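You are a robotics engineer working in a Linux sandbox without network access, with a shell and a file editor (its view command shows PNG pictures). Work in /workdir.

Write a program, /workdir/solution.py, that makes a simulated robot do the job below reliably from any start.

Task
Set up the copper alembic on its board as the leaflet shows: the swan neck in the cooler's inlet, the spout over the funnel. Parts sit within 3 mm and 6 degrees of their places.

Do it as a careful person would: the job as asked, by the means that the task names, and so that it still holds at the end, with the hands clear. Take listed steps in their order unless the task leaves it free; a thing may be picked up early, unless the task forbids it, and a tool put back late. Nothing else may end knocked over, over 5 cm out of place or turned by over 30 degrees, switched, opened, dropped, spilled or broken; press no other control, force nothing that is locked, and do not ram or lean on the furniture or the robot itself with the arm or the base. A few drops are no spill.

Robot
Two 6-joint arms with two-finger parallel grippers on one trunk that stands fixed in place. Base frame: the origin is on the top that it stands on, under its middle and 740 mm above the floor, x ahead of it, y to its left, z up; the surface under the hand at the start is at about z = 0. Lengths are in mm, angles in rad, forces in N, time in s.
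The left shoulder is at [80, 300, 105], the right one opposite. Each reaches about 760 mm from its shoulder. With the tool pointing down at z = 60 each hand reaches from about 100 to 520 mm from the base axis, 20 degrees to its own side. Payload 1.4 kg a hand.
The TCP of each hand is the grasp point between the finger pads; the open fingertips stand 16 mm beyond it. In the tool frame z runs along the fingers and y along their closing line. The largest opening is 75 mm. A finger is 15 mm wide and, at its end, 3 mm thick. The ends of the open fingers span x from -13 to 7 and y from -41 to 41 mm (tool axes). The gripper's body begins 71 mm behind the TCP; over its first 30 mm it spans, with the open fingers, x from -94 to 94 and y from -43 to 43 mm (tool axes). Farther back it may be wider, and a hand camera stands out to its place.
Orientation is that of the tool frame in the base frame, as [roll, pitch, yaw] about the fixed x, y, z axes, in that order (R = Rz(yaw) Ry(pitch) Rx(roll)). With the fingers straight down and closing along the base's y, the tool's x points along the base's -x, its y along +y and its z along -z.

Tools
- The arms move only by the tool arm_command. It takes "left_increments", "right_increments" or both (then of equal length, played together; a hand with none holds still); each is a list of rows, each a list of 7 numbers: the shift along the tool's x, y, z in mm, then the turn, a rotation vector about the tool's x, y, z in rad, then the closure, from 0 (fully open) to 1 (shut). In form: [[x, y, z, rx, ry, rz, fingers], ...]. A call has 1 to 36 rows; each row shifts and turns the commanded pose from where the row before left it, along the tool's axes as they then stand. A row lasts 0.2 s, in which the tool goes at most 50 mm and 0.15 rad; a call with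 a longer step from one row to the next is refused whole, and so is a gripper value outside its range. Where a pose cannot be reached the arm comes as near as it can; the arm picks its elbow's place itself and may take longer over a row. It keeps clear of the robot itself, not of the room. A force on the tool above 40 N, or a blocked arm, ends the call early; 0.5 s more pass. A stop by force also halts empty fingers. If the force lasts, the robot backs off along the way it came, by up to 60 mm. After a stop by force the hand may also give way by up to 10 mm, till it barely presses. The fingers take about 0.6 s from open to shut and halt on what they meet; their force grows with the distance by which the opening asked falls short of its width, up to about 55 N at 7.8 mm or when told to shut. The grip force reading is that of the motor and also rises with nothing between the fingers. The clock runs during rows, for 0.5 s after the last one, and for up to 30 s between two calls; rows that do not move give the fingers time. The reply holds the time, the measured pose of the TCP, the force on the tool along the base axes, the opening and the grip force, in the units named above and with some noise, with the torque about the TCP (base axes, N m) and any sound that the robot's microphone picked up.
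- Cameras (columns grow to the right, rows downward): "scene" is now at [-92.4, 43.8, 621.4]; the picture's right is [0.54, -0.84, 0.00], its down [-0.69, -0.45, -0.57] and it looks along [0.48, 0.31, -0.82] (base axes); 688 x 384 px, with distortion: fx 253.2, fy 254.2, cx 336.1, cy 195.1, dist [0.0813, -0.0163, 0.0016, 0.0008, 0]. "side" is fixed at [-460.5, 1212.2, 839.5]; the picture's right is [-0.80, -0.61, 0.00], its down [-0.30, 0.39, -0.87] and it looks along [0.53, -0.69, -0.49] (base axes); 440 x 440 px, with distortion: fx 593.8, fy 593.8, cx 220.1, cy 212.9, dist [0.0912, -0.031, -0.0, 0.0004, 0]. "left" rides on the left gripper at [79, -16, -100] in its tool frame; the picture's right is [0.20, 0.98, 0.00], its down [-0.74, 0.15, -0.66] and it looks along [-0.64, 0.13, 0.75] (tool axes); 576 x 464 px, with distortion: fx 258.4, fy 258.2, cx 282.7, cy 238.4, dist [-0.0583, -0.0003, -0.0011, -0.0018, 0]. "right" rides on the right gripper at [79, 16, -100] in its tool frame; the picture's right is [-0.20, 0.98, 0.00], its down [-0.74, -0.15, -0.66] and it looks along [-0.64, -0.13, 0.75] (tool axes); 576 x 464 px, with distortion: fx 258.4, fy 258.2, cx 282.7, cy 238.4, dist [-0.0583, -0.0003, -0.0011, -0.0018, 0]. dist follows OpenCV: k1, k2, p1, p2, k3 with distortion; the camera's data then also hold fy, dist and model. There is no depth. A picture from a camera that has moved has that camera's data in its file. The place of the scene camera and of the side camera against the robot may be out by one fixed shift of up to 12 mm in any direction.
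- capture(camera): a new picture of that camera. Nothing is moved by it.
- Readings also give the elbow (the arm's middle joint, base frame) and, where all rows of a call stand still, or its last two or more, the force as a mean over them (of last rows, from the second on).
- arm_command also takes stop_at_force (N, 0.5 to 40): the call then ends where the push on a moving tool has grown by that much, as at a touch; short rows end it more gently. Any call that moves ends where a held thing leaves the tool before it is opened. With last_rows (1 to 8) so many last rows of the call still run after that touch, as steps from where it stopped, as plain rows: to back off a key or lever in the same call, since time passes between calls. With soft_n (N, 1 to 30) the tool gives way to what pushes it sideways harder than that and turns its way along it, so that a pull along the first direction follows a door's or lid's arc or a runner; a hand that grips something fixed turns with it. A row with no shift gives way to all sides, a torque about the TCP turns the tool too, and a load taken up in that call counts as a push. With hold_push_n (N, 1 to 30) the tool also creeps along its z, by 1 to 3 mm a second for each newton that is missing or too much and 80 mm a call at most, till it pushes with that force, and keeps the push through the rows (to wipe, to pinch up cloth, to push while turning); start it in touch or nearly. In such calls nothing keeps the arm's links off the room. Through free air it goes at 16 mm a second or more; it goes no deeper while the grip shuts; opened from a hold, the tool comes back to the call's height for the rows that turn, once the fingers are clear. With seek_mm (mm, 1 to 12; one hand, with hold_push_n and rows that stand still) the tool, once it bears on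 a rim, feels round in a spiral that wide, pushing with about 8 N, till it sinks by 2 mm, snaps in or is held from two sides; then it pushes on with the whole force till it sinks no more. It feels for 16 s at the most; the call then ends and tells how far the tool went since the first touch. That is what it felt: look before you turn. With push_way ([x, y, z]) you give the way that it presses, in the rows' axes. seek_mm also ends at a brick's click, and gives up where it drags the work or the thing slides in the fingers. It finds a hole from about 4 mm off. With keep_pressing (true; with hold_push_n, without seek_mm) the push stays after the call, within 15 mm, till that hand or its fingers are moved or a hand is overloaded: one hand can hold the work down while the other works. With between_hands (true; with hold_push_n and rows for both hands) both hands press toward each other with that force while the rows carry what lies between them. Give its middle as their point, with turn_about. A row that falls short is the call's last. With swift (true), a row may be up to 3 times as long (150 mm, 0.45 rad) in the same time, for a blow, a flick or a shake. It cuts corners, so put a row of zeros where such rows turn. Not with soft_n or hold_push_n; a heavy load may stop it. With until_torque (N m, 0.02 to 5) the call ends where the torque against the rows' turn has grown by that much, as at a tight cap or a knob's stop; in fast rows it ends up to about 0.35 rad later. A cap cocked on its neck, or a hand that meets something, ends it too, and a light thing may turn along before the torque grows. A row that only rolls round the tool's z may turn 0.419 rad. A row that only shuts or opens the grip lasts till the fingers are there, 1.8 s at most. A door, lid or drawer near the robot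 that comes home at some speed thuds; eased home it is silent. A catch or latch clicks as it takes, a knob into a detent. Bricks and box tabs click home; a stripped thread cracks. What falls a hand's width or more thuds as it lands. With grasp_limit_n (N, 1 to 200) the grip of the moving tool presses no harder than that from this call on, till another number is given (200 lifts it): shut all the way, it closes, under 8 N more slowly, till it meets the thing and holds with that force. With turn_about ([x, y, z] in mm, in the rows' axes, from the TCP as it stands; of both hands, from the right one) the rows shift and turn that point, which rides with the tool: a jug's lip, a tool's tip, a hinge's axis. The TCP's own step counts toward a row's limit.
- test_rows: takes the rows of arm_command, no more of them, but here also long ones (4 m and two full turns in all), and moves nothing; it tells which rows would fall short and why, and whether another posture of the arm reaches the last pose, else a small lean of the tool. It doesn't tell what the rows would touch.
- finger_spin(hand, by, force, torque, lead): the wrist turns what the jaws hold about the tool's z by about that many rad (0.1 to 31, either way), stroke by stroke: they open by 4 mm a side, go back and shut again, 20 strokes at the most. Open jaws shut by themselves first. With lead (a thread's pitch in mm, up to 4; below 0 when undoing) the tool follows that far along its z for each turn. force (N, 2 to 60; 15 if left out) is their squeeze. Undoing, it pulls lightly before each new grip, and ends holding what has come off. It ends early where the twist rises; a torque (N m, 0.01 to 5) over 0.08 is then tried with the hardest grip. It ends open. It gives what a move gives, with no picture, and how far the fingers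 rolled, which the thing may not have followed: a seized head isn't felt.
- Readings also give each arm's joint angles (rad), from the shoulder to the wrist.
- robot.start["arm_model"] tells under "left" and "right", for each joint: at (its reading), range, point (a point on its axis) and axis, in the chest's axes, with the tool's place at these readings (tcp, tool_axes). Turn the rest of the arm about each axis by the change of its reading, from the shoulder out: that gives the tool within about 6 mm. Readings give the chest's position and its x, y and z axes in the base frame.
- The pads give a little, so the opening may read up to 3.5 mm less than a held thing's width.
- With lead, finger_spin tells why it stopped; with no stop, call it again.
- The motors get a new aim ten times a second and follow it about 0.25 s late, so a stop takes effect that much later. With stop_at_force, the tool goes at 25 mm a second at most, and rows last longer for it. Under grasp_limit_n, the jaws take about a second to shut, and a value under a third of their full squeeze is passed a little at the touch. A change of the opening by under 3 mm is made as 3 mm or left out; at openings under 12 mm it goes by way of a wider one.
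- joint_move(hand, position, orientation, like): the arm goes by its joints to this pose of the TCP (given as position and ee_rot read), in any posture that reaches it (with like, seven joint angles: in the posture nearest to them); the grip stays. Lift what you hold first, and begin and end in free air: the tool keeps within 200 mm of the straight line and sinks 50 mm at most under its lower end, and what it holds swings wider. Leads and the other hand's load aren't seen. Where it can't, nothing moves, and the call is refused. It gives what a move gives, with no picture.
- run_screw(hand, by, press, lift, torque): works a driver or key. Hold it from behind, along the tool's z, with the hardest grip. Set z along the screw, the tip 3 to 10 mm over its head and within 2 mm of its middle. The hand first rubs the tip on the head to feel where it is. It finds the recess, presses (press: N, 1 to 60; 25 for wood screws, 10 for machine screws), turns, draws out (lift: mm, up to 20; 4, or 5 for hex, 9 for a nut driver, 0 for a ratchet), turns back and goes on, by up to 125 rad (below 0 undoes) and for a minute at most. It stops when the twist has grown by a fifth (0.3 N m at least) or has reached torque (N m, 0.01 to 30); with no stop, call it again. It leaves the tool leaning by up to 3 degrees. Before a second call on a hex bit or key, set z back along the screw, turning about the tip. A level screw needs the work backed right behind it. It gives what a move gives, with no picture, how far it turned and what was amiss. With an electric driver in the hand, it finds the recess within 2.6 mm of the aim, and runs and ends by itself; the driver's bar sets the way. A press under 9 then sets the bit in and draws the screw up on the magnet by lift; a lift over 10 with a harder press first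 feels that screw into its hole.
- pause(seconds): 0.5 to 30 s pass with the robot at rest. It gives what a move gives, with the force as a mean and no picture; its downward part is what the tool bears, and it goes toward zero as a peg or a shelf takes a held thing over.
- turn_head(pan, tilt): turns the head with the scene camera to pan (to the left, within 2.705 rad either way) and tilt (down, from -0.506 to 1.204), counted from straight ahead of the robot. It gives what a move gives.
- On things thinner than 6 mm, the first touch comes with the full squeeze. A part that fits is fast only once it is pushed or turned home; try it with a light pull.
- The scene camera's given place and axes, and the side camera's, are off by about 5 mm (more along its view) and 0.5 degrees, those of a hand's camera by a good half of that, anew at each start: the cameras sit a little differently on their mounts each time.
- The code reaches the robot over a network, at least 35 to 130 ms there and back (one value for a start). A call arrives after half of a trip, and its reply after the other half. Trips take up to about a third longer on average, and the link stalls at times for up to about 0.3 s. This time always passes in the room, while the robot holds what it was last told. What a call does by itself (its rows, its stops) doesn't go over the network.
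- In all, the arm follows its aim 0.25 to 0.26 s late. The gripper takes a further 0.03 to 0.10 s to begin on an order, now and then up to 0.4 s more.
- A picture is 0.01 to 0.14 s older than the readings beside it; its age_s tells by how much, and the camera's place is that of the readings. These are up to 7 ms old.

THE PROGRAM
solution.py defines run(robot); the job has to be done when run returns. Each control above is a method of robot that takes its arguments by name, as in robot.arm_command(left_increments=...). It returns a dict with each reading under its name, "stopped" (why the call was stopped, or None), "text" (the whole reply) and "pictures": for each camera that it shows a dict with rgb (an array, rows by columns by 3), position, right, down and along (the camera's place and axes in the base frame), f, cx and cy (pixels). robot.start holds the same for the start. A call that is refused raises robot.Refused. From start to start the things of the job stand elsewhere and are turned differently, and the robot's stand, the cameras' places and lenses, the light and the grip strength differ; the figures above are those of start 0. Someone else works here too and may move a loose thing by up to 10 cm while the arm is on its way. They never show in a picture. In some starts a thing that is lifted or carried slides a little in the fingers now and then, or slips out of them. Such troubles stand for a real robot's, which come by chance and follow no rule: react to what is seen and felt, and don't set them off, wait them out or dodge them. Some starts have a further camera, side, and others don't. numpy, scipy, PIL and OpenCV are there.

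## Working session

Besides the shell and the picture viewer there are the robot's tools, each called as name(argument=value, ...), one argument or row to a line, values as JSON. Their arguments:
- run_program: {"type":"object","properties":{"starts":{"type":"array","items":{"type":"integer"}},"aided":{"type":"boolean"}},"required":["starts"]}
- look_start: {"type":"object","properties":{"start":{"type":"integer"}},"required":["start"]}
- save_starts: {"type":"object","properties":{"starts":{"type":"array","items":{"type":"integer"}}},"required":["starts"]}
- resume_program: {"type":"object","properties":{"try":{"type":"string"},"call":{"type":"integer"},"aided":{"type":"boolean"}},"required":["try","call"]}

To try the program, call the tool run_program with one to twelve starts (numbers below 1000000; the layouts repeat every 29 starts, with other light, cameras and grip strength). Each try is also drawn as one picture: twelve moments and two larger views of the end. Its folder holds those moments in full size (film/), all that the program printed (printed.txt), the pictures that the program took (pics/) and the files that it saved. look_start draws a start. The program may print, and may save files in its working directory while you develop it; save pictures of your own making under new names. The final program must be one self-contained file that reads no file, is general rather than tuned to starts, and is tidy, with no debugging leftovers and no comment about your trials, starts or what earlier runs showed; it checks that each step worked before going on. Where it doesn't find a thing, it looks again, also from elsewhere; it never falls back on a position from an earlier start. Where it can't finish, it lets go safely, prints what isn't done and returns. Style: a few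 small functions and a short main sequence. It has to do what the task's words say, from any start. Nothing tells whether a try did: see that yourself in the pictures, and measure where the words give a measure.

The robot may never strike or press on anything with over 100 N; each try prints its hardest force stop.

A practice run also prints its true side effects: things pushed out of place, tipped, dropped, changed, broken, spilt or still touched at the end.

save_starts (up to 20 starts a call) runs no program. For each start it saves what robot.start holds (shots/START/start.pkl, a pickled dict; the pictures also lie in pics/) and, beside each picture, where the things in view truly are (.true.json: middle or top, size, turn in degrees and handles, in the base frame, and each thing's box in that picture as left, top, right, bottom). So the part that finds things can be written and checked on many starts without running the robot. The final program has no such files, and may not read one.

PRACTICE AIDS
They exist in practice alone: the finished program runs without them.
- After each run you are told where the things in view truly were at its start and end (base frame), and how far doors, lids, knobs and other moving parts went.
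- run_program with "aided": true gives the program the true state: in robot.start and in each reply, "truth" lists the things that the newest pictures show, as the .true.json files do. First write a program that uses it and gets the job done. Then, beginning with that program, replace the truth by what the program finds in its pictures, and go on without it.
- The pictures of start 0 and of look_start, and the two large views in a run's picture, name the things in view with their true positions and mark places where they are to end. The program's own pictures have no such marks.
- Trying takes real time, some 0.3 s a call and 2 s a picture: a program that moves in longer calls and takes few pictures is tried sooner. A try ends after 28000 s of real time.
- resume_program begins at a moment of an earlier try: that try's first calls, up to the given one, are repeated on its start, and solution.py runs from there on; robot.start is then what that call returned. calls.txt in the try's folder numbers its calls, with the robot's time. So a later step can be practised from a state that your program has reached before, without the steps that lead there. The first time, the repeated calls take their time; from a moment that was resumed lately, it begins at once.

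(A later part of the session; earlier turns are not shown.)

```bash
cd /workdir; cat src/12_task.py src/11_handle.py
```

```text
# ---------------------------------------------------------------- the job

SEARCH_ORDER = ('pot', 'tripod', 'helmet rest', 'pillar', 'helmet', 'glass rest', 'cooler', 'column', 'sieve', 'bottle', 'funnel',
                'thermometer', 'burner')
OVER_LEAFLET, OVER_PARTS, ATTEMPTS = 270., 160., 14


def park(bench, loaded=True):
    """Raises the hands out of the way, or only the empty ones."""
    for arm in sorted(bench.arms, key=lambda arm: arm.load is not None) * 2:
        if norm(arm.q - PARKED) > .15 and (loaded or not arm.load):
            with suppress(NoWay, Blocked):
                arm.travel(PARKED)


def head_shots(bench):
    return [bench.head_shot(pan) for pan in (-.5, .5, 0)]


def add_hand_shot(bench, shots, arms, spot, reach):
    """Adds a picture of the table round a spot, from a new side, by the first free arm that can take it."""
    board, earlier = bench.things['board'], [shot.pose[:3, 3] - spot for shot in shots]
    for arm in (arm for arm in arms if not arm.load):
        with suppress(NoWay, Blocked):
            bench.view(arm, spokes(90, 40) * 90 + (*spot[:2], 30), reach, [unit(way) for way in earlier if norm(way) < 500], bench.known())
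            shots.append(bench.shoot(arm))
            if arm.width > OPENING - 1:
                bench.learn_mount(arm, shots[-1])
            if board.place:
                bench.sight(shots[-1], board)
            return


def add_hand_shots(bench, shots, arms, spots, reach):
    """Adds pictures of these spots, keeping the hands above all that has yet to be found."""
    bench.floor = OVER_PARTS if all(thing.place for thing in bench.things.values() if thing.kind.facing) else OVER_LEAFLET
    try:
        for spot in spots:
            add_hand_shot(bench, shots, arms, spot, reach)
        park(bench)
    finally:
        bench.floor = 0.


def seek(bench, thing, shots, extra=6):
    """Finds a thing in the shots, and adds so many closer ones at most while they leave doubt. Tells whether it was found."""
    for attempt in range(1 + extra):
        search = Search(bench, thing, shots)
        guess = search.best()
        if guess.evidence > 60 * .75 ** attempt:
            search.accept(guess)
            return True
        if attempt < extra:
            spot = guess.T[:3, 3] if guess.fits and attempt != 3 else search.least_seen()
            if thing.dropped and not attempt and guess.evidence < 15:
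                spot = thing.fell_from
            add_hand_shots(bench, shots, bench.arms[::1 if spot[1] > 0 else -1], [spot], 220)
    return False


def on_support(bench, thing):
    return bool(thing.place and thing.place.parent and thing.place.parent is bench.things.get(thing.kind.support))


def find_loose_things(bench, shots):
    """Looks over the table on both sides of the board, and finds anew all that is not yet built in."""
    middle = bench.pose(bench.things['board'])[1, 3]
    for side in (1, -1):
        add_hand_shots(bench, shots, bench.arms[::side], [(x, middle + 330 * side, 0) for x in (170, 420)], 300)
    loose = [thing for thing in map(bench.things.get, SEARCH_ORDER) if not (on_support(bench, thing) or bench.holder(thing))]
    for thing in loose:
        thing.place, thing.alarms = None, 0
    for thing in loose:
        seek(bench, thing, shots)


def survey(bench):
    """Raises the hands, finds the board, calibrates both arms on it, and finds everything else."""
    for arm in bench.arms:
        arm.travel(np.r_[arm.q[0], PARKED[1:]])
    park(bench)
    shots, board = head_shots(bench), bench.things['board']
    if not seek(bench, board, shots):
        raise Missing(board)
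    seek(bench, bench.things['leaflet'], shots)
    seek(bench, bench.things['other kit'], shots, 0)
    for arm in bench.arms:
        add_hand_shots(bench, shots, [arm], [bench.pose(board)[:3, 3]] * 2, 290)
    seek(bench, bench.things['other kit'], shots)
    find_loose_things(bench, shots)


def seated(bench, thing):
    if not on_support(bench, thing):
        return False
    error = inv(seat_of(bench, thing)) @ bench.pose(thing)
    turn = wrap(heading(error), 2 * np.pi / thing.kind.symmetry) if thing.kind.symmetry else 0
    return norm(error[:3, 3]) < 4 and lean(error) < .09 and abs(turn) < .06


def find_again(bench, thing):
    """Looks for a thing that has moved or fallen, and for the parts that fell with it."""
    if thing.installed:
        thing.fell_from = bench.pose(thing)[:3, 3]
    seek(bench, thing, head_shots(bench))
    if thing.installed and not on_support(bench, thing):
        thing.installed = False
        for other in [other for other in bench.known() if other.place.parent is thing]:
            find_again(bench, other)


def recover(bench, trouble):
    """Clears the hands after something went wrong, and looks for what is missing."""
    lost = [trouble.thing] if isinstance(trouble, Missing) else []
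    for arm in sorted(bench.arms, key=lambda arm: arm.load is not None):
        if arm.load:
            arm.set_fingers(0)
        if arm.load and arm.width < 3:
            lost += [arm.load] * (arm.load not in lost)
            arm.load.place, arm.load.fell_from, arm.load = None, arm.pose[:3, 3], None
        back_off(bench, arm)
        if arm.load in lost and find_in_hand(bench, arm):
            lost.remove(arm.load)
        elif arm.load in lost:
            lay_down(bench, arm)
    park(bench, loaded=bool(lost))
    for thing in lost:
        find_again(bench, thing)


def put_back(bench, but=None):
    """Sets a held part down where it came from, or else wherever there is room."""
    for arm in bench.arms:
        if arm.load and arm.load is not but:
            with suppress(Trouble):
                set_down(bench, Plan(0., arm, None, None, spot=arm.load.origin))
        if arm.load and arm.load is not but:
            lay_down(bench, arm)


def start_afresh(bench):
    put_back(bench)
    park(bench)
    find_loose_things(bench, head_shots(bench))


def make_way(bench, thing):
    """Puts aside the nearest loose part, if it stands close enough to keep the fingers from a thing."""
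    points = apply(bench.pose(thing), thing.body.skin)
    gap = {other: other.body.distance(apply(inv(bench.pose(other)), points)).min() for other in parts_left(bench)
           if other is not thing and other.place and other.kind.stances and not has_fallen(bench.pose(other))}
    for other in sorted((other for other in gap if gap[other] < 60), key=gap.get)[:1]:
        plan = plan_aside(bench, other)
        take(bench, other, plan)
        set_down(bench, plan)


def advance(bench, thing):
    """Takes a part unless it is held, and brings it to its seat, to a spare spot or into the other hand."""
    if not thing.place:
        raise Missing(thing)
    first = None
    if bench.holder(thing):
        bench.look([bench.holder(thing)], [thing])
    else:
        bench.review(bench.pose(thing)[:3, 3])
        try:
            first = plan_carry(bench, thing)
        except NoWay:
            make_way(bench, thing)
            raise
        take(bench, thing, first)
    plan = plan_carry(bench, thing, [first.spot] if first and first.spot is not None and not first.then else [])
    if first and first.spot is None and plan.spot is not None:
        first.arm.shunned.append(first.arm.tool.readings(seat_of(bench, thing) @ spin('z', first.turn) @ first.grasp))
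    (hand_over if plan.then else set_down)(bench, plan)
    park(bench, loaded=False)


def work_on(bench, thing):
    """Makes one attempt at seating a part, and clears up after what goes wrong."""
    if thing.attempts == ATTEMPTS:
        raise Trouble(f'the {thing.name} could not be seated')
    for arm in bench.arms if not thing.attempts else ():
        arm.shunned.clear()
    thing.attempts += 1
    try:
        put_back(bench, but=thing)
        advance(bench, thing)
    except Trouble as trouble:
        print(f'{thing.name}: {trouble}')
        with suppress(Blocked, NoWay):
            recover(bench, trouble)
            if thing.attempts % 4 == 0:
                start_afresh(bench)
    thing.installed = seated(bench, thing)


def parts_left(bench):
    return [bench.things[name] for name in ORDER if not bench.things[name].installed]


def run(robot):
    bench = Bench(robot)
    try:
        survey(bench)
        while parts_left(bench):
            work_on(bench, parts_left(bench)[0])
        print('The alembic is set up.')
    except Trouble as trouble:
        print(f'Stopped: {trouble}. Not in place:', ', '.join(thing.name for thing in parts_left(bench)))
    with suppress(Trouble):
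        put_back(bench)
    park(bench)
# ---------------------------------------------------------------- taking a part and setting it down

def approach(bench, thing, plan):
    """Brings the open fingers round a part, looking at it on the way."""
    arm, planned, giver = plan.arm, bench.pose(thing), bench.holder(thing)

    def tool(back):
        return bench.pose(thing) @ plan.grasp @ shift(z=-back)

    arm.set_fingers(plan.grip.opening)
    farther = arm.tool.readings(np.array([tool(STANDOFF + extra) for extra in (20, 40, 60)]))
    free = (slack(farther) > .08) & (arm.clearance(farther, bench.obstacles(arm)) > 12)
    arm.travel(arm.tool.readings(tool(STANDOFF + 20 * free.cumprod().sum())))
    bench.review(planned[:3, 3])
    arm.make_sure_of(tool(0))
    for back in (STANDOFF, 20, 0)[not free[0]:]:
        bench.look([giver, arm] if giver else [arm], [thing])
        if norm(apply(bench.pose(thing), thing.body.middle) - apply(planned, thing.body.middle)) > 12:
            raise Trouble(f'the {thing.name} needs another grasp')
        arm.glide(tool(back), 7)
        arm.settle(tool(back), .8 + back / 20, [PAD])


def take(bench, thing, plan):
    """Grips a part and lifts it, or has the other hand let go of it."""
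    arm, pad, giver = plan.arm, shift(*PAD), bench.holder(thing)
    with arm.trying(bench.pose(thing) @ plan.grasp):
        approach(bench, thing, plan)
        offset = to_twist(inv(arm.pose @ pad) @ bench.pose(thing) @ plan.grasp @ pad) * (1, 0, 1, 0, 1, 1)
        if norm(offset[:3]) > 5:
            raise Blocked('the fingers did not get there')
        arm.set_fingers(0, grasp_limit_n=thing.kind.squeeze)
        if not arm.spans(plan.grip):
            arm.set_fingers(plan.grip.opening)
            raise Missing(thing)
    arm.load, arm.grip, thing.origin = thing, plan.grip, thing.origin if giver else bench.pose(thing)
    thing.put(bench.estimate, arm.tool, pad @ to_pose(offset) @ inv(plan.grasp @ pad), HELD, SLIDING, plan.grasp @ pad)
    if giver:
        giver.release()
    else:
        arm.glide(shift(z=thing.kind.depth + 14) @ arm.pose, 5)
    bench.look([arm], [thing])


class Landing:
    """A held part on its way down to its seat, or to a spot on the table."""

    def __init__(self, bench, plan):
        self.bench, self.plan, self.arm, self.thing = bench, plan, plan.arm, plan.arm.load
        self.support = bench.things[self.thing.kind.support] if plan.spot is None else None
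        self.depth, self.watchers, self.stalls = self.thing.kind.depth, [self.arm], 0

    def goal(self):
        return (seat_of(self.bench, self.thing) if self.support else self.plan.spot) @ spin('z', self.plan.turn)

    def tool(self, height):
        return shift(z=height) @ self.goal() @ inv(self.thing.place.local())

    def feet(self):
        return apply(self.thing.place.local(), self.thing.kind.feet)

    def offset(self):
        """How far the part's feet are to the side of their places, and how high above them."""
        error = apply(self.arm.pose, self.feet()) - apply(self.tool(0), self.feet())
        return norm(error[:, :2]).max(), error[:, 2].mean()

    def look(self):
        below = [self.bench.things['board'], self.support] if self.support else []
        self.bench.look(self.watchers, [*dict.fromkeys(below), self.thing])

    def blind_ways(self):
        return [self.goal()[:3, :3] @ way for way in self.thing.kind.blind]

    def call_watcher(self):
        """Has the other hand's camera look on from the side, if it can get there."""
        watcher, body, T = self.bench.other(self.arm), self.thing.body, shift(z=self.depth) @ self.goal()
        lows = [skin[skin[:, 2] < self.depth + 14] for skin in (shape.skin(4) for shape in body.shapes)]
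        points = apply(T, np.vstack([RANDOM.choice(low, 24) for low in lows if len(low)]))
        own_way = unit(self.arm.camera.chain(self.bench.state())[0][:3, 3] - points.mean(0))
        stops = self.arm.tool.readings(np.array([self.tool(0), self.tool(0) @ shift(z=-RETREAT)]))
        with suppress(NoWay):
            self.bench.view(watcher, points, 130 + np.ptp(points, axis=0).max() / 2, [own_way, *self.blind_ways()],
                            [self.thing, self.support], [(body, T)] + [part for q in stops for part in self.arm.bodies(q)])
            self.watchers.append(watcher)

    def lower(self, target):
        """Goes down to this height in short steps. If it is held up before, it eases off, and presses a little harder next time."""
        height, lag, limit = self.offset()[1], 0., self.arm.give + 1.5 * self.stalls
        while height > target + .4 and lag < limit:
            step = min(height - target, 2.5 if height > self.depth - 3 else 5)
            self.arm.glide(shift(z=-step) @ between(self.arm.pose, self.tool(height), 2)[0], 2)
            lag, height = max(0, .9 * lag + step - height + self.offset()[1]), self.offset()[1]
        if lag >= limit:
            self.arm.glide(shift(z=lag / 2) @ self.arm.pose)
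            self.stalls = min(self.stalls + 1, 3)

    def steer(self):
        """Lines the part up over its place by sight and lowers it in."""
        for attempt in range(10):
            self.look()
            side, height = self.offset()
            allowed = 6 if self.goal()[2, 3] < 3 else .7 + attempt / 10 if height > self.depth - 2 else 3.5
            if height > self.depth + 8 or side > allowed:
                self.arm.settle(self.tool(self.depth + 4), .4, self.feet())
            elif height > 3:
                self.lower(1.5)
            else:
                return self.arm.settle(self.tool(.6), .4, self.feet())
        raise Trouble(f'the {self.thing.name} does not go in')

    def let_go(self):
        bench, arm, thing = self.bench, self.arm, self.thing
        local = inv(bench.pose(self.support)) @ bench.pose(thing) if self.support else bench.pose(thing)
        thing.put(bench.estimate, self.support, shift(z=-min(self.offset()[1], 4)) @ local, 2 * SEATED, SEATED)
        arm.release()

    def check(self):
        """Looks at the part as it stands; if its turn is hard to see, also from where that shows best."""
        bench, thing = self.bench, self.thing
        self.look()
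        for arm in (self.arm, bench.other(self.arm)) if self.support and thing.kind.blind else ():
            with suppress(NoWay):
                bench.view(arm, apply(bench.pose(thing), thing.body.details.skin), 110, self.blind_ways())
                shot, = bench.look([arm], [bench.things['board'], thing])
                if detail_evidence(shot.picture, thing.body, inv(shot.pose) @ bench.pose(thing), bench.hiding(shot, thing)) < 2:
                    raise Missing(thing)
                return


def set_down(bench, plan):
    landing = Landing(bench, plan)
    with plan.arm.trying(landing.tool(0)):
        plan.arm.travel(plan.arm.over(landing.tool(landing.depth + 7)))
        plan.arm.make_sure_of(landing.tool(0))
        if landing.support:
            landing.call_watcher()
        landing.steer()
    landing.let_go()
    landing.check()


def hand_over(bench, plan):
    thing, T = plan.arm.load, plan.spot @ plan.grasp
    with plan.arm.trying(T):
        plan.arm.travel(plan.arm.tool.readings(T))
    bench.look([plan.arm], [thing])
    take(bench, thing, plan.then)


def find_in_hand(bench, arm):
    """Looks for a part that has swung or rolled far between the fingers; tells whether it was found."""
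    thing, shot, pad, back = arm.load, bench.shoot(arm), shift(*PAD), inv(arm.camera.local())
    held, swing = inv(pad) @ thing.place.local(), adjoint(back @ pad) * (6, 2, 6, .12, .15, .08)
    level = np.r_[0, 0, 0, unit(np.cross((0, 1, 0), held[:3, 2]))]
    poses = [pad @ spin('y', pitch) @ to_pose(level * roll) @ held for pitch, roll in product(np.r_[-4:5] * .35, np.r_[-3:4] * .52)]
    matches = [track(shot.picture, thing.body, back @ T, swing @ swing.T, shot.robot) for T in poses]
    best = max(matches, key=lambda match: match.count * (match.quality - .3))
    if best.quality > .45:
        thing.put(bench.estimate, arm.tool, inv(back) @ best.T, 2 * HELD, SLIDING, inv(best.T) @ back @ pad)
        arm.grip = replace(arm.grip, width=arm.width + 1)
    return best.quality > .45


def lay_down(bench, arm, count=600):
    """Lowers a part that is held amiss onto a free spot of the table, by feel, and lets it go."""
    thing, held, obstacles = arm.load, arm.load.place.local(), bench.obstacles(arm, arm.load)
    spots = RANDOM.choice(spare_spots(bench, thing) or [thing.origin], count)[:, :3, 3]
    tools = aim(arm.bearing(spots.T), RANDOM.uniform(0, 1.3, count)) @ spin('z', RANDOM.uniform(-1.6, 1.6, count))
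    points = apply(tools @ held, thing.body.skin[::3])
    tools[:, :3, 3] = spots - np.c_[points[..., :2].mean(1), points[..., 2].min(1)]
    q = arm.tool.readings(np.array([tools, shift(z=50) @ tools]))
    room = np.minimum(arm.clearance(q[1], obstacles), gaps(points + tools[:, None, :3, 3], np.zeros(1), obstacles + TRUNK, -np.inf))
    best = np.argmax((slack(q).min(0) > .1) * (arm.clearance(q[0], obstacles) > 3) * room * np.exp(-lean(tools @ held) / 2))
    arm.travel(q[1, best])
    for _ in range(2):      # the joints' friction alone may cause the first stop
        with suppress(Blocked):
            arm.glide(tools[best], 4, stop_at_force=8)
    thing.put(bench.estimate, None, bench.pose(thing), 2 * SEATED, SEATED)
    thing.fell_from = arm.pose[:3, 3]
    arm.release()


def back_off(bench, arm):
    """Gets a hand out of a tight place: straight up with a load, else along its fingers."""
    load = arm.load and (arm.load.body, arm.load.place.local())
    if arm.clearance(arm.q[None], bench.obstacles(arm, arm.load), load=load) < 8:
        with suppress(Trouble):
            arm.glide(shift(z=arm.load.kind.depth + 7) @ arm.pose if load else arm.pose @ shift(z=-RETREAT), 5)
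```

run_program(
  starts=[265,266,268,269,270],
)

```text
start 265: the program ran to its end; ended at 1375 s after 860 calls; force stops 0; side effects: none; picture: runs/047_start265/film.png
truly, at the start (base frame, mm): still board middle [391.0, -235.0, 12.0], turned 90.0 degrees; spirit burner middle [135.0, 110.0, 26.0], turned -119.0 degrees; burner tripod middle [280.0, -21.0, 40.0], turned -90.0 degrees; copper pot middle [256.0, 191.0, 46.0], turned 16.0 degrees; herb sieve middle [412.0, 72.0, 21.0], turned -23.0 degrees; herb column middle [389.0, -21.0, 31.0], turned 109.0 degrees; cooler pillar middle [397.0, -522.0, 84.0], turned -92.0 degrees; receiver bottle middle [164.0, -306.0, 30.0], turned -99.0 degrees; small funnel middle [249.0, -460.0, 42.0], turned -81.0 degrees; coil cooler middle [225.0, -154.0, 50.0], turned -148.0 degrees; swan neck helmet middle [367.0, -660.0, 30.0], turned -144.0 degrees; still thermometer middle [259.0, -520.0, 58.0], turned -81.0 degrees; stepped side middle [430.0, 315.0, 92.0], turned 180.0 degrees; essence phial middle [369.0, 315.0, 38.0], turned -90.0 degrees; stepped side middle [495.0, 315.0, 92.0], turned 180.0 degrees; essence phial middle [307.0, 315.0, 38.0], turned -90.0 degrees
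truly, at the end (base frame, mm): still board middle [390.0, -235.0, 12.0], turned 90.0 degrees; spirit burner middle [370.0, -304.0, 41.0], turned 160.0 degrees; burner tripod middle [371.0, -304.0, 51.0], turned -150.0 degrees; copper pot middle [371.0, -305.0, 129.0], turned -54.0 degrees; herb column middle [370.0, -305.0, 197.0], turned 70.0 degrees; cooler pillar middle [371.0, -160.0, 67.0], turned -31.0 degrees; receiver bottle middle [428.0, -159.0, 45.0], turned -99.0 degrees; small funnel middle [429.0, -159.0, 77.0], turned -10.0 degrees; coil cooler middle [386.0, -160.0, 163.0], turned 91.0 degrees; swan neck helmet middle [370.0, -244.0, 240.0], turned 89.0 degrees; still thermometer middle [370.0, -303.0, 298.0], turned -25.0 degrees; stepped side middle [430.0, 315.0, 92.0], turned 180.0 degrees; essence phial middle [307.0, 315.0, 38.0], turned -90.0 degrees; essence phial middle [369.0, 315.0, 38.0], turned -90.0 degrees; essence phial middle [307.0, 375.0, 38.0], turned -90.0 degrees; essence phial middle [245.0, 315.0, 38.0], turned -90.0 degrees
The alembic is set up.

start 266: the program ran to its end; ended at 1183 s after 684 calls; force stops 0; side effects: none; picture: runs/047_start266/film.png
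truly, at the start (base frame, mm): still board middle [329.0, 95.0, 12.0], turned -90.0 degrees; spirit burner middle [155.0, 112.0, 26.0], turned -58.0 degrees; burner tripod middle [252.0, 312.0, 40.0], turned -82.0 degrees; copper pot middle [127.0, 495.0, 46.0], turned 14.0 degrees; herb sieve middle [338.0, 440.0, 21.0], turned 139.0 degrees; herb column middle [453.0, 435.0, 31.0], turned 91.0 degrees; cooler pillar middle [387.0, -216.0, 84.0], turned -110.0 degrees; receiver bottle middle [370.0, -297.0, 30.0], turned 157.0 degrees; small funnel middle [140.0, -95.0, 42.0], turned -85.0 degrees; coil cooler middle [147.0, 2.0, 50.0], turned -177.0 degrees; swan neck helmet middle [227.0, -317.0, 30.0], turned -114.0 degrees; still thermometer middle [146.0, -155.0, 58.0], turned -85.0 degrees; helmet rest middle [406.0, -165.0, 20.0], turned -110.0 degrees; leaflet middle [614.0, 90.0, 133.0], turned -91.0 degrees; stepped side middle [430.0, 615.0, 92.0], turned 180.0 degrees; stepped side middle [495.0, 615.0, 92.0], turned 180.0 degrees
truly, at the end (base frame, mm): still board middle [329.0, 95.0, 12.0], turned -90.0 degrees; spirit burner middle [349.0, 166.0, 41.0], turned -167.0 degrees; burner tripod middle [349.0, 165.0, 51.0], turned -90.0 degrees; copper pot middle [349.0, 165.0, 129.0], turned -104.0 degrees; herb column middle [348.0, 166.0, 197.0], turned 61.0 degrees; cooler pillar middle [348.0, 20.0, 67.0], turned -72.0 degrees; receiver bottle middle [291.0, 20.0, 45.0], turned 157.0 degrees; small funnel middle [291.0, 21.0, 77.0], turned -30.0 degrees; coil cooler middle [332.0, 20.0, 163.0], turned -91.0 degrees; swan neck helmet middle [349.0, 106.0, 240.0], turned -90.0 degrees; still thermometer middle [349.0, 166.0, 298.0], turned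 -18.0 degrees
The alembic is set up.

start 268: the program ran to its end; ended at 1343 s after 892 calls; force stops 0; side effects: none; picture: runs/047_start268/film.png
truly, at the start (base frame, mm): still board middle [345.0, 93.0, 12.0], turned 92.0 degrees; spirit burner middle [205.0, 392.0, 26.0], turned 79.0 degrees; burner tripod middle [360.0, 303.0, 40.0], turned -102.0 degrees; copper pot middle [330.0, 471.0, 46.0], turned -50.0 degrees; herb sieve middle [493.0, 455.0, 21.0], turned 175.0 degrees; herb column middle [200.0, 288.0, 31.0], turned 132.0 degrees; cooler pillar middle [416.0, -220.0, 84.0], turned -91.0 degrees; receiver bottle middle [142.0, -25.0, 30.0], turned -115.0 degrees; small funnel middle [142.0, -129.0, 42.0], turned -70.0 degrees; coil cooler middle [270.0, -265.0, 50.0], turned -110.0 degrees; swan neck helmet middle [443.0, -175.0, 52.0], turned -66.0 degrees; still thermometer middle [162.0, -185.0, 58.0], turned -70.0 degrees; helmet rest middle [417.0, -165.0, 20.0], turned -91.0 degrees; leaflet middle [591.0, 122.0, 133.0], turned -91.0 degrees; stepped side middle [430.0, 615.0, 92.0], turned 180.0 degrees; glass rest middle [152.0, -157.0, 20.0], turned -70.0 degrees
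truly, at the end (base frame, mm): still board middle [345.0, 93.0, 12.0], turned 92.0 degrees; spirit burner middle [326.0, 23.0, 41.0], turned -30.0 degrees; burner tripod middle [328.0, 23.0, 51.0], turned -148.0 degrees; copper pot middle [328.0, 22.0, 129.0], turned -128.0 degrees; herb sieve middle [328.0, 23.0, 180.0], turned 46.0 degrees; herb column middle [328.0, 22.0, 197.0], turned 94.0 degrees; cooler pillar middle [322.0, 168.0, 67.0], turned -47.0 degrees; receiver bottle middle [379.0, 170.0, 45.0], turned -52.0 degrees; small funnel middle [379.0, 170.0, 77.0], turned -9.0 degrees; coil cooler middle [337.0, 168.0, 163.0], turned 91.0 degrees; swan neck helmet middle [326.0, 83.0, 240.0], turned 92.0 degrees; still thermometer middle [327.0, 23.0, 298.0], turned -37.0 degrees
burner: the burner is not seen
The alembic is set up.

start 269: the program ran to its end; ended at 1335 s after 813 calls; force stops 0; side effects: none; picture: runs/047_start269/film.png
truly, at the start (base frame, mm): still board middle [263.0, -337.0, 12.0], turned 0.0 degrees; spirit burner middle [81.0, -124.0, 26.0], turned 104.0 degrees; burner tripod middle [360.0, -29.0, 40.0], turned -129.0 degrees; copper pot middle [114.0, 118.0, 46.0], turned 62.0 degrees; herb sieve middle [329.0, 102.0, 21.0], turned -21.0 degrees; herb column middle [308.0, -184.0, 31.0], turned -38.0 degrees; cooler pillar middle [467.0, -643.0, 84.0], turned -83.0 degrees; receiver bottle middle [329.0, -509.0, 30.0], turned -122.0 degrees; small funnel middle [219.0, -532.0, 42.0], turned -78.0 degrees; coil cooler middle [321.0, -683.0, 50.0], turned -162.0 degrees; swan neck helmet middle [486.0, -594.0, 52.0], turned -58.0 degrees; still thermometer middle [231.0, -590.0, 58.0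], turned -78.0 degrees; essence phial middle [369.0, 275.0, 38.0], turned -90.0 degrees; essence phial middle [369.0, 335.0, 38.0], turned -90.0 degrees; essence phial middle [369.0, 215.0, 38.0], turned -90.0 degrees; essence phial middle [307.0, 275.0, 38.0], turned -90.0 degrees
truly, at the end (base frame, mm): still board middle [263.0, -337.0, 12.0], turned 0.0 degrees; spirit burner middle [193.0, -318.0, 41.0], turned -177.0 degrees; burner tripod middle [193.0, -318.0, 51.0], turned 120.0 degrees; copper pot middle [193.0, -318.0, 129.0], turned -38.0 degrees; herb sieve middle [193.0, -318.0, 180.0], turned -91.0 degrees; herb column middle [193.0, -317.0, 197.0], turned -66.0 degrees; cooler pillar middle [338.0, -317.0, 67.0], turned -110.0 degrees; receiver bottle middle [337.0, -375.0, 45.0], turned -21.0 degrees; small funnel middle [338.0, -375.0, 77.0], turned -101.0 degrees; coil cooler middle [337.0, -333.0, 163.0], turned 0.0 degrees; swan neck helmet middle [253.0, -317.0, 240.0], turned 1.0 degrees; still thermometer middle [194.0, -318.0, 298.0], turned 80.0 degrees; essence phial middle [307.0, 275.0, 38.0], turned -90.0 degrees; essence phial middle [307.0, 335.0, 38.0], turned -90.0 degrees; essence phial middle [369.0, 275.0, 38.0], turned -90.0 degrees; essence phial middle [369.0, 335.0, 38.0], turned -90.0 degrees
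The alembic is set up.

start 270: the program ran to its end; ended at 1250 s after 776 calls; force stops 0; side effects: none; picture: runs/047_start270/film.png
truly, at the start (base frame, mm): still board middle [354.0, 194.0, 12.0], turned 86.0 degrees; spirit burner middle [201.0, 341.0, 26.0], turned -73.0 degrees; burner tripod middle [303.0, 434.0, 40.0], turned -85.0 degrees; copper pot middle [151.0, 498.0, 46.0], turned -142.0 degrees; herb sieve middle [301.0, 539.0, 21.0], turned 108.0 degrees; herb column middle [517.0, 488.0, 31.0], turned 120.0 degrees; cooler pillar middle [427.0, -121.0, 84.0], turned -82.0 degrees; receiver bottle middle [171.0, 140.0, 30.0], turned -59.0 degrees; small funnel middle [135.0, 24.0, 42.0], turned -69.0 degrees; coil cooler middle [265.0, -165.0, 50.0], turned -142.0 degrees; swan neck helmet middle [399.0, -275.0, 30.0], turned -92.0 degrees; still thermometer middle [157.0, -32.0, 58.0], turned -69.0 degrees; leaflet middle [594.0, 178.0, 133.0], turned -92.0 degrees; helmet rest middle [419.0, -67.0, 20.0], turned -82.0 degrees; stepped side middle [430.0, 715.0, 92.0], turned 180.0 degrees; glass rest middle [146.0, -4.0, 20.0], turned -69.0 degrees
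truly, at the end (base frame, mm): still board middle [354.0, 194.0, 12.0], turned 86.0 degrees; spirit burner middle [328.0, 126.0, 41.0], turned -127.0 degrees; burner tripod middle [328.0, 126.0, 51.0], turned -154.0 degrees; copper pot middle [329.0, 126.0, 129.0], turned 103.0 degrees; herb sieve middle [330.0, 127.0, 180.0], turned 33.0 degrees; herb column middle [329.0, 126.0, 197.0], turned 66.0 degrees; cooler pillar middle [340.0, 270.0, 67.0], turned -35.0 degrees; receiver bottle middle [396.0, 266.0, 45.0], turned -35.0 degrees; small funnel middle [396.0, 266.0, 77.0], turned 6.0 degrees; coil cooler middle [355.0, 269.0, 163.0], turned 87.0 degrees; swan neck helmet middle [334.0, 186.0, 240.0], turned 85.0 degrees; still thermometer middle [329.0, 126.0, 298.0], turned -23.0 degrees
The alembic is set up.
```

```bash
cd /workdir; cat dev/measure.py; tail -3 dev/ends.txt; cat dev/strip.py; ls runs/047_start265; cp solution.py dev/final_v8.py
```

```text
"""end poses as told after each unaided run: board x y turn | burner tripod(+turn) pot sieve column pillar bottle funnel cooler(+turn) helmet(+turn) thermometer"""
import numpy as np,sys
N='burner tripod pot sieve column pillar bottle funnel cooler helmet thermometer'.split()
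NOM=dict(burner=(-70,20,41),tripod=(-70,20,51),pot=(-70,20,129),sieve=(-70,20,180),column=(-70,20,197),pillar=(75,20,67),bottle=(75,-37,45),funnel=(75,-37,77),cooler=(75,20,163),helmet=(-70,20,240),thermometer=(-70,20,298))
OFF=dict(cooler=(0,-15.8),helmet=(60,0))
def R(a): a=np.radians(a);return np.array([[np.cos(a),-np.sin(a)],[np.sin(a),np.cos(a)]])
for line in open('/workdir/dev/ends.txt'):
    s,b,*parts=[p.split() for p in line.split('|')]
    if len(sys.argv)>1 and int(s[0])<int(sys.argv[1]): continue
    bx,by,ba=map(float,b);errs={};turns={}
    for n,p in zip(N,parts):
        if not p: continue
        p=list(map(float,p));xy=np.array(p[:2])
        if n in OFF: xy=xy-R(p[3])@OFF[n]
        errs[n]=np.linalg.norm(np.r_[R(-ba)@(xy-(bx,by)),p[2]]-NOM[n])
        if len(p)>3: per=120 if n=='tripod' else 360;turns[n]=(p[3]-ba+per/2)%per-per/2
    w=max(errs,key=errs.get);print(s[0],'worst %s %.1f mm'%(w,errs[w]),'turns',turns,'missing',[n for n in N if n not in errs])
247|293 -206 -5|225 -180 41|225 -179 51 -125|225 -179 129||225 -180 197|369 -193 67|364 -250 45|364 -250 77|367 -209 163 -5|285 -185 240 -5|225 -179 298
248|341 -289 -97|368 -223 41|369 -222 51 -97|370 -221 129|370 -222 180|369 -221 197|352 -366 67|295 -359 45|296 -359 77|335 -364 163 -96|362 -282 240 -97|369 -222 298
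249|381 44 -87|398 114 41|398 115 51 33|399 115 129||399 115 197|404 -29 67|346 -32 45|347 -32 77|388 -30 163 -87|401 56 240 -87|399 115 298
"""python dev/strip.py RUN a b [cols scale]: the program's pictures of calls a..b -> /tmp/a.png"""
import sys,glob,os,re
from PIL import Image,ImageDraw
def sheet(items,cols=4,w=400):
    h=int(w*.8);S=Image.new('RGB',(cols*w,h*((len(items)+cols-1)//cols)))
    for i,f in enumerate(items):
        im=Image.open(f).convert('RGB');im.thumbnail((w,h));ImageDraw.Draw(im).text((4,4),f.split('/')[-3][-3:]+' '+os.path.basename(f),fill='red');S.paste(im,(i%cols*w,i//cols*h))
    S.save('/tmp/a.png')
items=[]
for arg in sys.argv[1:]:
    run,a,b=arg.split(':')
    caps=[int(l.split()[0]) for l in open(f'/workdir/runs/{run}/calls.txt') if l.split()[-1]=='capture']
    fs=sorted(f for f in glob.glob(f'/workdir/runs/{run}/pics/*.png') if not os.path.basename(f).startswith('000'))
    assert len(fs)==len(caps),(len(fs),len(caps))
    items+=[f for f,c in zip(fs,caps) if int(a)<=c<=int(b)]
print([os.path.basename(f) for f in items]);sheet(items)
calls.txt
film
film.png
pics
printed.txt
solution.py
```

run_program(
  starts=[271,272,273,274,275],
)

```text
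start 271: the program ran to its end; ended at 1333 s after 773 calls; force stops 0; side effects: none; picture: runs/048_start271/film.png
truly, at the start (base frame, mm): still board middle [350.0, -229.0, 12.0], turned -98.0 degrees; spirit burner middle [161.0, -244.0, 26.0], turned -38.0 degrees; burner tripod middle [259.0, 36.0, 40.0], turned -115.0 degrees; copper pot middle [118.0, -70.0, 46.0], turned -80.0 degrees; herb sieve middle [205.0, 185.0, 21.0], turned 81.0 degrees; herb column middle [467.0, 108.0, 31.0], turned -41.0 degrees; cooler pillar middle [383.0, -578.0, 84.0], turned -91.0 degrees; receiver bottle middle [145.0, -406.0, 30.0], turned 157.0 degrees; small funnel middle [245.0, -422.0, 42.0], turned -107.0 degrees; coil cooler middle [129.0, -570.0, 50.0], turned 12.0 degrees; swan neck helmet middle [410.0, -533.0, 52.0], turned -66.0 degrees; still thermometer middle [228.0, -479.0, 58.0], turned -107.0 degrees; stepped side middle [430.0, 315.0, 92.0], turned 180.0 degrees; essence phial middle [369.0, 315.0, 38.0], turned -90.0 degrees; stepped side middle [495.0, 315.0, 92.0], turned 180.0 degrees; essence phial middle [307.0, 315.0, 38.0], turned -90.0 degrees
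truly, at the end (base frame, mm): still board middle [350.0, -229.0, 12.0], turned -98.0 degrees; spirit burner middle [380.0, -162.0, 41.0], turned 63.0 degrees; burner tripod middle [380.0, -163.0, 51.0], turned -98.0 degrees; copper pot middle [381.0, -163.0, 129.0], turned -129.0 degrees; herb sieve middle [380.0, -163.0, 180.0], turned 32.0 degrees; herb column middle [380.0, -162.0, 197.0], turned -96.0 degrees; cooler pillar middle [359.0, -306.0, 67.0], turned -49.0 degrees; receiver bottle middle [303.0, -298.0, 45.0], turned -92.0 degrees; small funnel middle [302.0, -297.0, 77.0], turned -77.0 degrees; coil cooler middle [342.0, -304.0, 163.0], turned -98.0 degrees; swan neck helmet middle [371.0, -222.0, 240.0], turned -99.0 degrees; still thermometer middle [380.0, -163.0, 298.0], turned -4.0 degrees; stepped side middle [430.0, 315.0, 92.0], turned 180.0 degrees; essence phial middle [307.0, 315.0, 38.0], turned -90.0 degrees; essence phial middle [369.0, 315.0, 38.0], turned -90.0 degrees; essence phial middle [307.0, 375.0, 38.0], turned -90.0 degrees
column: the column is not seen
The alembic is set up.

start 272: the program ran to its end; ended at 1285 s after 703 calls; force stops 0; side effects: none; picture: runs/048_start272/film.png
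truly, at the start (base frame, mm): still board middle [265.0, -223.0, 12.0], turned -172.0 degrees; spirit burner middle [49.0, -131.0, 26.0], turned -29.0 degrees; burner tripod middle [287.0, -27.0, 40.0], turned -100.0 degrees; copper pot middle [207.0, 162.0, 46.0], turned 49.0 degrees; herb sieve middle [348.0, 145.0, 21.0], turned 87.0 degrees; herb column middle [414.0, -74.0, 31.0], turned -93.0 degrees; cooler pillar middle [429.0, -491.0, 84.0], turned -90.0 degrees; receiver bottle middle [318.0, -453.0, 30.0], turned 68.0 degrees; small funnel middle [172.0, -370.0, 42.0], turned -68.0 degrees; coil cooler middle [353.0, -600.0, 50.0], turned 29.0 degrees; swan neck helmet middle [595.0, -484.0, 30.0], turned -7.0 degrees; still thermometer middle [195.0, -426.0, 58.0], turned -68.0 degrees; essence phial middle [307.0, 315.0, 38.0], turned -90.0 degrees; essence phial middle [245.0, 315.0, 38.0], turned -90.0 degrees; essence phial middle [369.0, 315.0, 38.0], turned -90.0 degrees; essence phial middle [307.0, 375.0, 38.0], turned -90.0 degrees
truly, at the end (base frame, mm): still board middle [265.0, -223.0, 12.0], turned -172.0 degrees; spirit burner middle [336.0, -233.0, 41.0], turned -102.0 degrees; burner tripod middle [337.0, -233.0, 51.0], turned -172.0 degrees; copper pot middle [337.0, -233.0, 129.0], turned 30.0 degrees; herb column middle [337.0, -233.0, 197.0], turned -113.0 degrees; cooler pillar middle [193.0, -253.0, 67.0], turned -71.0 degrees; receiver bottle middle [186.0, -197.0, 45.0], turned -23.0 degrees; small funnel middle [186.0, -196.0, 77.0], turned 78.0 degrees; coil cooler middle [191.0, -236.0, 163.0], turned -173.0 degrees; swan neck helmet middle [277.0, -241.0, 240.0], turned -172.0 degrees; still thermometer middle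 [338.0, -233.0, 298.0], turned -62.0 degrees; stepped side middle [430.0, 315.0, 92.0], turned 180.0 degrees; essence phial middle [307.0, 315.0, 38.0], turned -90.0 degrees; essence phial middle [369.0, 315.0, 38.0], turned -90.0 degrees; essence phial middle [307.0, 375.0, 38.0], turned -90.0 degrees; essence phial middle [369.0, 375.0, 38.0], turned -90.0 degrees
pot: the pot is not seen
The alembic is set up.

start 273: the program ran to its end; ended at 1490 s after 769 calls; force stops 0; side effects: none; picture: runs/048_start273/film.png
truly, at the start (base frame, mm): still board middle [346.0, -327.0, 12.0], turned -95.0 degrees; spirit burner middle [428.0, -72.0, 26.0], turned -81.0 degrees; burner tripod middle [147.0, -130.0, 40.0], turned 157.0 degrees; copper pot middle [152.0, 67.0, 46.0], turned 74.0 degrees; herb sieve middle [313.0, 59.0, 21.0], turned -167.0 degrees; herb column middle [477.0, 18.0, 31.0], turned 4.0 degrees; cooler pillar middle [390.0, -719.0, 84.0], turned -95.0 degrees; receiver bottle middle [243.0, -560.0, 30.0], turned -111.0 degrees; small funnel middle [108.0, -486.0, 42.0], turned -60.0 degrees; coil cooler middle [294.0, -717.0, 50.0], turned -8.0 degrees; swan neck helmet middle [419.0, -676.0, 52.0], turned -70.0 degrees; still thermometer middle [138.0, -538.0, 58.0], turned -60.0 degrees; essence phial middle [369.0, 275.0, 38.0], turned -90.0 degrees; essence phial middle [369.0, 335.0, 38.0], turned -90.0 degrees; essence phial middle [369.0, 215.0, 38.0], turned -90.0 degrees; essence phial middle [307.0, 275.0, 38.0], turned -90.0 degrees
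truly, at the end (base frame, mm): still board middle [346.0, -327.0, 12.0], turned -95.0 degrees; spirit burner middle [372.0, -259.0, 41.0], turned -107.0 degrees; burner tripod middle [373.0, -259.0, 51.0], turned 145.0 degrees; copper pot middle [373.0, -259.0, 129.0], turned 9.0 degrees; herb sieve middle [372.0, -259.0, 180.0], turned 147.0 degrees; herb column middle [372.0, -260.0, 197.0], turned -30.0 degrees; cooler pillar middle [359.0, -403.0, 67.0], turned -65.0 degrees; receiver bottle middle [301.0, -398.0, 45.0], turned -77.0 degrees; small funnel middle [302.0, -399.0, 77.0], turned 14.0 degrees; coil cooler middle [342.0, -402.0, 163.0], turned -95.0 degrees; swan neck helmet middle [367.0, -319.0, 240.0], turned -95.0 degrees; still thermometer middle [372.0, -260.0, 298.0], turned 43.0 degrees; essence phial middle [307.0, 275.0, 38.0], turned -90.0 degrees; essence phial middle [369.0, 275.0, 38.0], turned -90.0 degrees; essence phial middle [369.0, 335.0, 38.0], turned -90.0 degrees; stepped side middle [430.0, 215.0, 92.0], turned 180.0 degrees
cooler: the cooler is not seen
The alembic is set up.

start 274: the program ran to its end; ended at 1034 s after 671 calls; force stops 0; side effects: none; picture: runs/048_start274/film.png
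truly, at the start (base frame, mm): still board middle [259.0, 207.0, 12.0], turned 97.0 degrees; spirit burner middle [405.0, 349.0, 26.0], turned 129.0 degrees; burner tripod middle [289.0, 440.0, 40.0], turned -118.0 degrees; copper pot middle [93.0, 545.0, 46.0], turned 134.0 degrees; herb sieve middle [497.0, 528.0, 21.0], turned -76.0 degrees; herb column middle [354.0, 630.0, 31.0], turned 125.0 degrees; cooler pillar middle [373.0, -99.0, 84.0], turned -85.0 degrees; receiver bottle middle [266.0, -4.0, 30.0], turned -125.0 degrees; small funnel middle [137.0, 14.0, 42.0], turned -60.0 degrees; coil cooler middle [184.0, -154.0, 50.0], turned -79.0 degrees; swan neck helmet middle [467.0, -266.0, 30.0], turned -77.0 degrees; still thermometer middle [167.0, -38.0, 58.0], turned -60.0 degrees; leaflet middle [591.0, 158.0, 133.0], turned -90.0 degrees; helmet rest middle [369.0, -44.0, 20.0], turned -85.0 degrees; glass rest middle [152.0, -12.0, 20.0], turned -60.0 degrees; stepped side middle [430.0, 715.0, 92.0], turned 180.0 degrees
truly, at the end (base frame, mm): still board middle [259.0, 207.0, 12.0], turned 97.0 degrees; spirit burner middle [248.0, 135.0, 41.0], turned -124.0 degrees; burner tripod middle [248.0, 135.0, 51.0], turned -142.0 degrees; copper pot middle [248.0, 135.0, 129.0], turned 6.0 degrees; herb sieve middle [248.0, 134.0, 180.0], turned -149.0 degrees; herb column middle [248.0, 135.0, 197.0], turned 74.0 degrees; cooler pillar middle [229.0, 278.0, 67.0], turned -2.0 degrees; receiver bottle middle [285.0, 286.0, 45.0], turned -87.0 degrees; small funnel middle [285.0, 286.0, 77.0], turned 18.0 degrees; coil cooler middle [245.0, 280.0, 163.0], turned 97.0 degrees; swan neck helmet middle [241.0, 195.0, 240.0], turned 97.0 degrees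; still thermometer middle [249.0, 136.0, 298.0], turned -21.0 degrees
The alembic is set up.

start 275: the program ran to its end; ended at 1293 s after 856 calls; force stops 0; side effects: none; picture: runs/048_start275/film.png
truly, at the start (base frame, mm): still board middle [391.0, 61.0, 12.0], turned 92.0 degrees; spirit burner middle [172.0, 77.0, 26.0], turned -29.0 degrees; burner tripod middle [336.0, 296.0, 40.0], turned -87.0 degrees; copper pot middle [230.0, 431.0, 46.0], turned -161.0 degrees; herb sieve middle [533.0, 369.0, 21.0], turned -147.0 degrees; herb column middle [196.0, 281.0, 31.0], turned -66.0 degrees; cooler pillar middle [441.0, -288.0, 84.0], turned -77.0 degrees; receiver bottle middle [444.0, -362.0, 30.0], turned 42.0 degrees; small funnel middle [147.0, -133.0, 42.0], turned -92.0 degrees; coil cooler middle [305.0, -266.0, 50.0], turned -51.0 degrees; swan neck helmet middle [549.0, -206.0, 46.0], turned -6.0 degrees; still thermometer middle [145.0, -193.0, 58.0], turned -92.0 degrees; helmet rest middle [436.0, -234.0, 20.0], turned -86.0 degrees; stepped side middle [430.0, 565.0, 92.0], turned 180.0 degrees; stepped side middle [495.0, 565.0, 92.0], turned 180.0 degrees; essence phial middle [369.0, 565.0, 38.0], turned -90.0 degrees
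truly, at the end (base frame, mm): still board middle [391.0, 61.0, 12.0], turned 92.0 degrees; spirit burner middle [373.0, -10.0, 41.0], turned -8.0 degrees; burner tripod middle [374.0, -10.0, 51.0], turned -148.0 degrees; copper pot middle [375.0, -10.0, 129.0], turned 90.0 degrees; herb column middle [375.0, -10.0, 197.0], turned -145.0 degrees; cooler pillar middle [370.0, 135.0, 67.0], turned -24.0 degrees; receiver bottle middle [425.0, 137.0, 45.0], turned -127.0 degrees; small funnel middle [425.0, 137.0, 77.0], turned 0.0 degrees; coil cooler middle [385.0, 136.0, 163.0], turned 91.0 degrees; swan neck helmet middle [373.0, 51.0, 240.0], turned 92.0 degrees; still thermometer middle [374.0, -10.0, 298.0], turned -49.0 degrees; helmet rest middle [435.0, -234.0, 20.0], turned -85.0 degrees
The alembic is set up.
```

```bash
cd /workdir
cat >> dev/ends.txt <<'E'
265|390 -235 90|370 -304 41|371 -304 51 -150|371 -305 129||370 -305 197|371 -160 67|428 -159 45|429 -159 77|386 -160 163 91|370 -244 240 89|370 -303 298
266|329 95 -90|349 166 41|349 165 51 -90|349 165 129||348 166 197|348 20 67|291 20 45|291 21 77|332 20 163 -91|349 106 240 -90|349 166 298
268|345 93 92|326 23 41|328 23 51 -148|328 22 129|328 23 180|328 22 197|322 168 67|379 170 45|379 170 77|337 168 163 91|326 83 240 92|327 23 298
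269|263 -337 0|193 -318 41|193 -318 51 120|193 -318 129|193 -318 180|193 -317 197|338 -317 67|337 -375 45|338 -375 77|337 -333 163 0|253 -317 240 1|194 -318 298
270|354 194 86|328 126 41|328 126 51 -154|329 126 129|330 127 180|329 126 197|340 270 67|396 266 45|396 266 77|355 269 163 87|334 186 240 85|329 126 298
271|350 -229 -98|380 -162 41|380 -163 51 -98|381 -163 129|380 -163 180|380 -162 197|359 -306 67|303 -298 45|302 -297 77|342 -304 163 -98|371 -222 240 -99|380 -163 298
272|265 -223 -172|336 -233 41|337 -233 51 -172|337 -233 129||337 -233 197|193 -253 67|186 -197 45|186 -196 77|191 -236 163 -173|277 -241 240 -172|338 -233 298
273|346 -327 -95|372 -259 41|373 -259 51 145|373 -259 129|372 -259 180|372 -260 197|359 -403 67|301 -398 45|302 -399 77|342 -402 163 -95|367 -319 240 -95|372 -260 298
274|259 207 97|248 135 41|248 135 51 -142|248 135 129|248 134 180|248 135 197|229 278 67|285 286 45|285 286 77|245 280 163 97|241 195 240 97|249 136 298
275|391 61 92|373 -10 41|374 -10 51 -148|375 -10 129||375 -10 197|370 135 67|425 137 45|425 137 77|385 136 163 91|373 51 240 92|374 -10 298
E
python dev/measure.py 265; cmp solution.py dev/final_v8.py && cmp solution.py runs/048_start275/solution.py && echo same
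for s in 047_start265 047_start266 047_start268 047_start269 047_start270 048_start271 048_start272 048_start273 048_start274 048_start275; do echo $s: $(cat runs/$s/printed.txt | tr '\n' ';'); done; head -30 runs/047_start265/calls.txt
```

```text
265 worst funnel 2.2 mm turns {'tripod': 0.0, 'cooler': 1.0, 'helmet': -1.0} missing ['sieve']
266 worst funnel 1.4 mm turns {'tripod': 0.0, 'cooler': -1.0, 'helmet': 0.0} missing ['sieve']
268 worst burner 1.6 mm turns {'tripod': 0.0, 'cooler': -1.0, 'helmet': 0.0} missing []
269 worst bottle 1.4 mm turns {'tripod': 0.0, 'cooler': 0.0, 'helmet': 1.0} missing []
270 worst sieve 1.7 mm turns {'tripod': 0.0, 'cooler': 1.0, 'helmet': -1.0} missing []
271 worst cooler 1.7 mm turns {'tripod': 0.0, 'cooler': 0.0, 'helmet': -1.0} missing []
272 worst cooler 1.7 mm turns {'tripod': 0.0, 'cooler': -1.0, 'helmet': 0.0} missing ['sieve']
273 worst bottle 1.7 mm turns {'tripod': 0.0, 'cooler': 0.0, 'helmet': 0.0} missing []
274 worst thermometer 1.6 mm turns {'tripod': 1.0, 'cooler': 0.0, 'helmet': 0.0} missing []
275 worst helmet 1.8 mm turns {'tripod': 0.0, 'cooler': -1.0, 'helmet': 0.0} missing ['sieve']
same
047_start265: The alembic is set up.;
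047_start266: The alembic is set up.;
047_start268: burner: the burner is not seen;The alembic is set up.;
047_start269: The alembic is set up.;
047_start270: The alembic is set up.;
048_start271: column: the column is not seen;The alembic is set up.;
048_start272: pot: the pot is not seen;The alembic is set up.;
048_start273: cooler: the cooler is not seen;The alembic is set up.;
048_start274: The alembic is set up.;
048_start275: The alembic is set up.;
1 4.5 s arm_command
2 8.8 s arm_command
3 10.4 s arm_command
4 11.8 s turn_head
5 11.8 s capture
6 13.6 s turn_head
7 13.6 s capture
8 15.0 s turn_head
9 15.1 s capture
10 44.5 s arm_command
11 44.6 s capture
12 49.8 s arm_command
13 49.9 s capture
14 55.9 s arm_command
15 61.3 s arm_command
16 61.3 s capture
17 67.7 s arm_command
18 67.8 s capture
19 73.3 s arm_command
20 92.6 s arm_command
21 92.6 s capture
22 99.2 s arm_command
23 99.3 s capture
24 104.7 s arm_command
25 110.2 s arm_command
26 110.2 s capture
27 113.0 s arm_command
28 113.1 s capture
29 118.4 s arm_command
30 153.3 s arm_command
```

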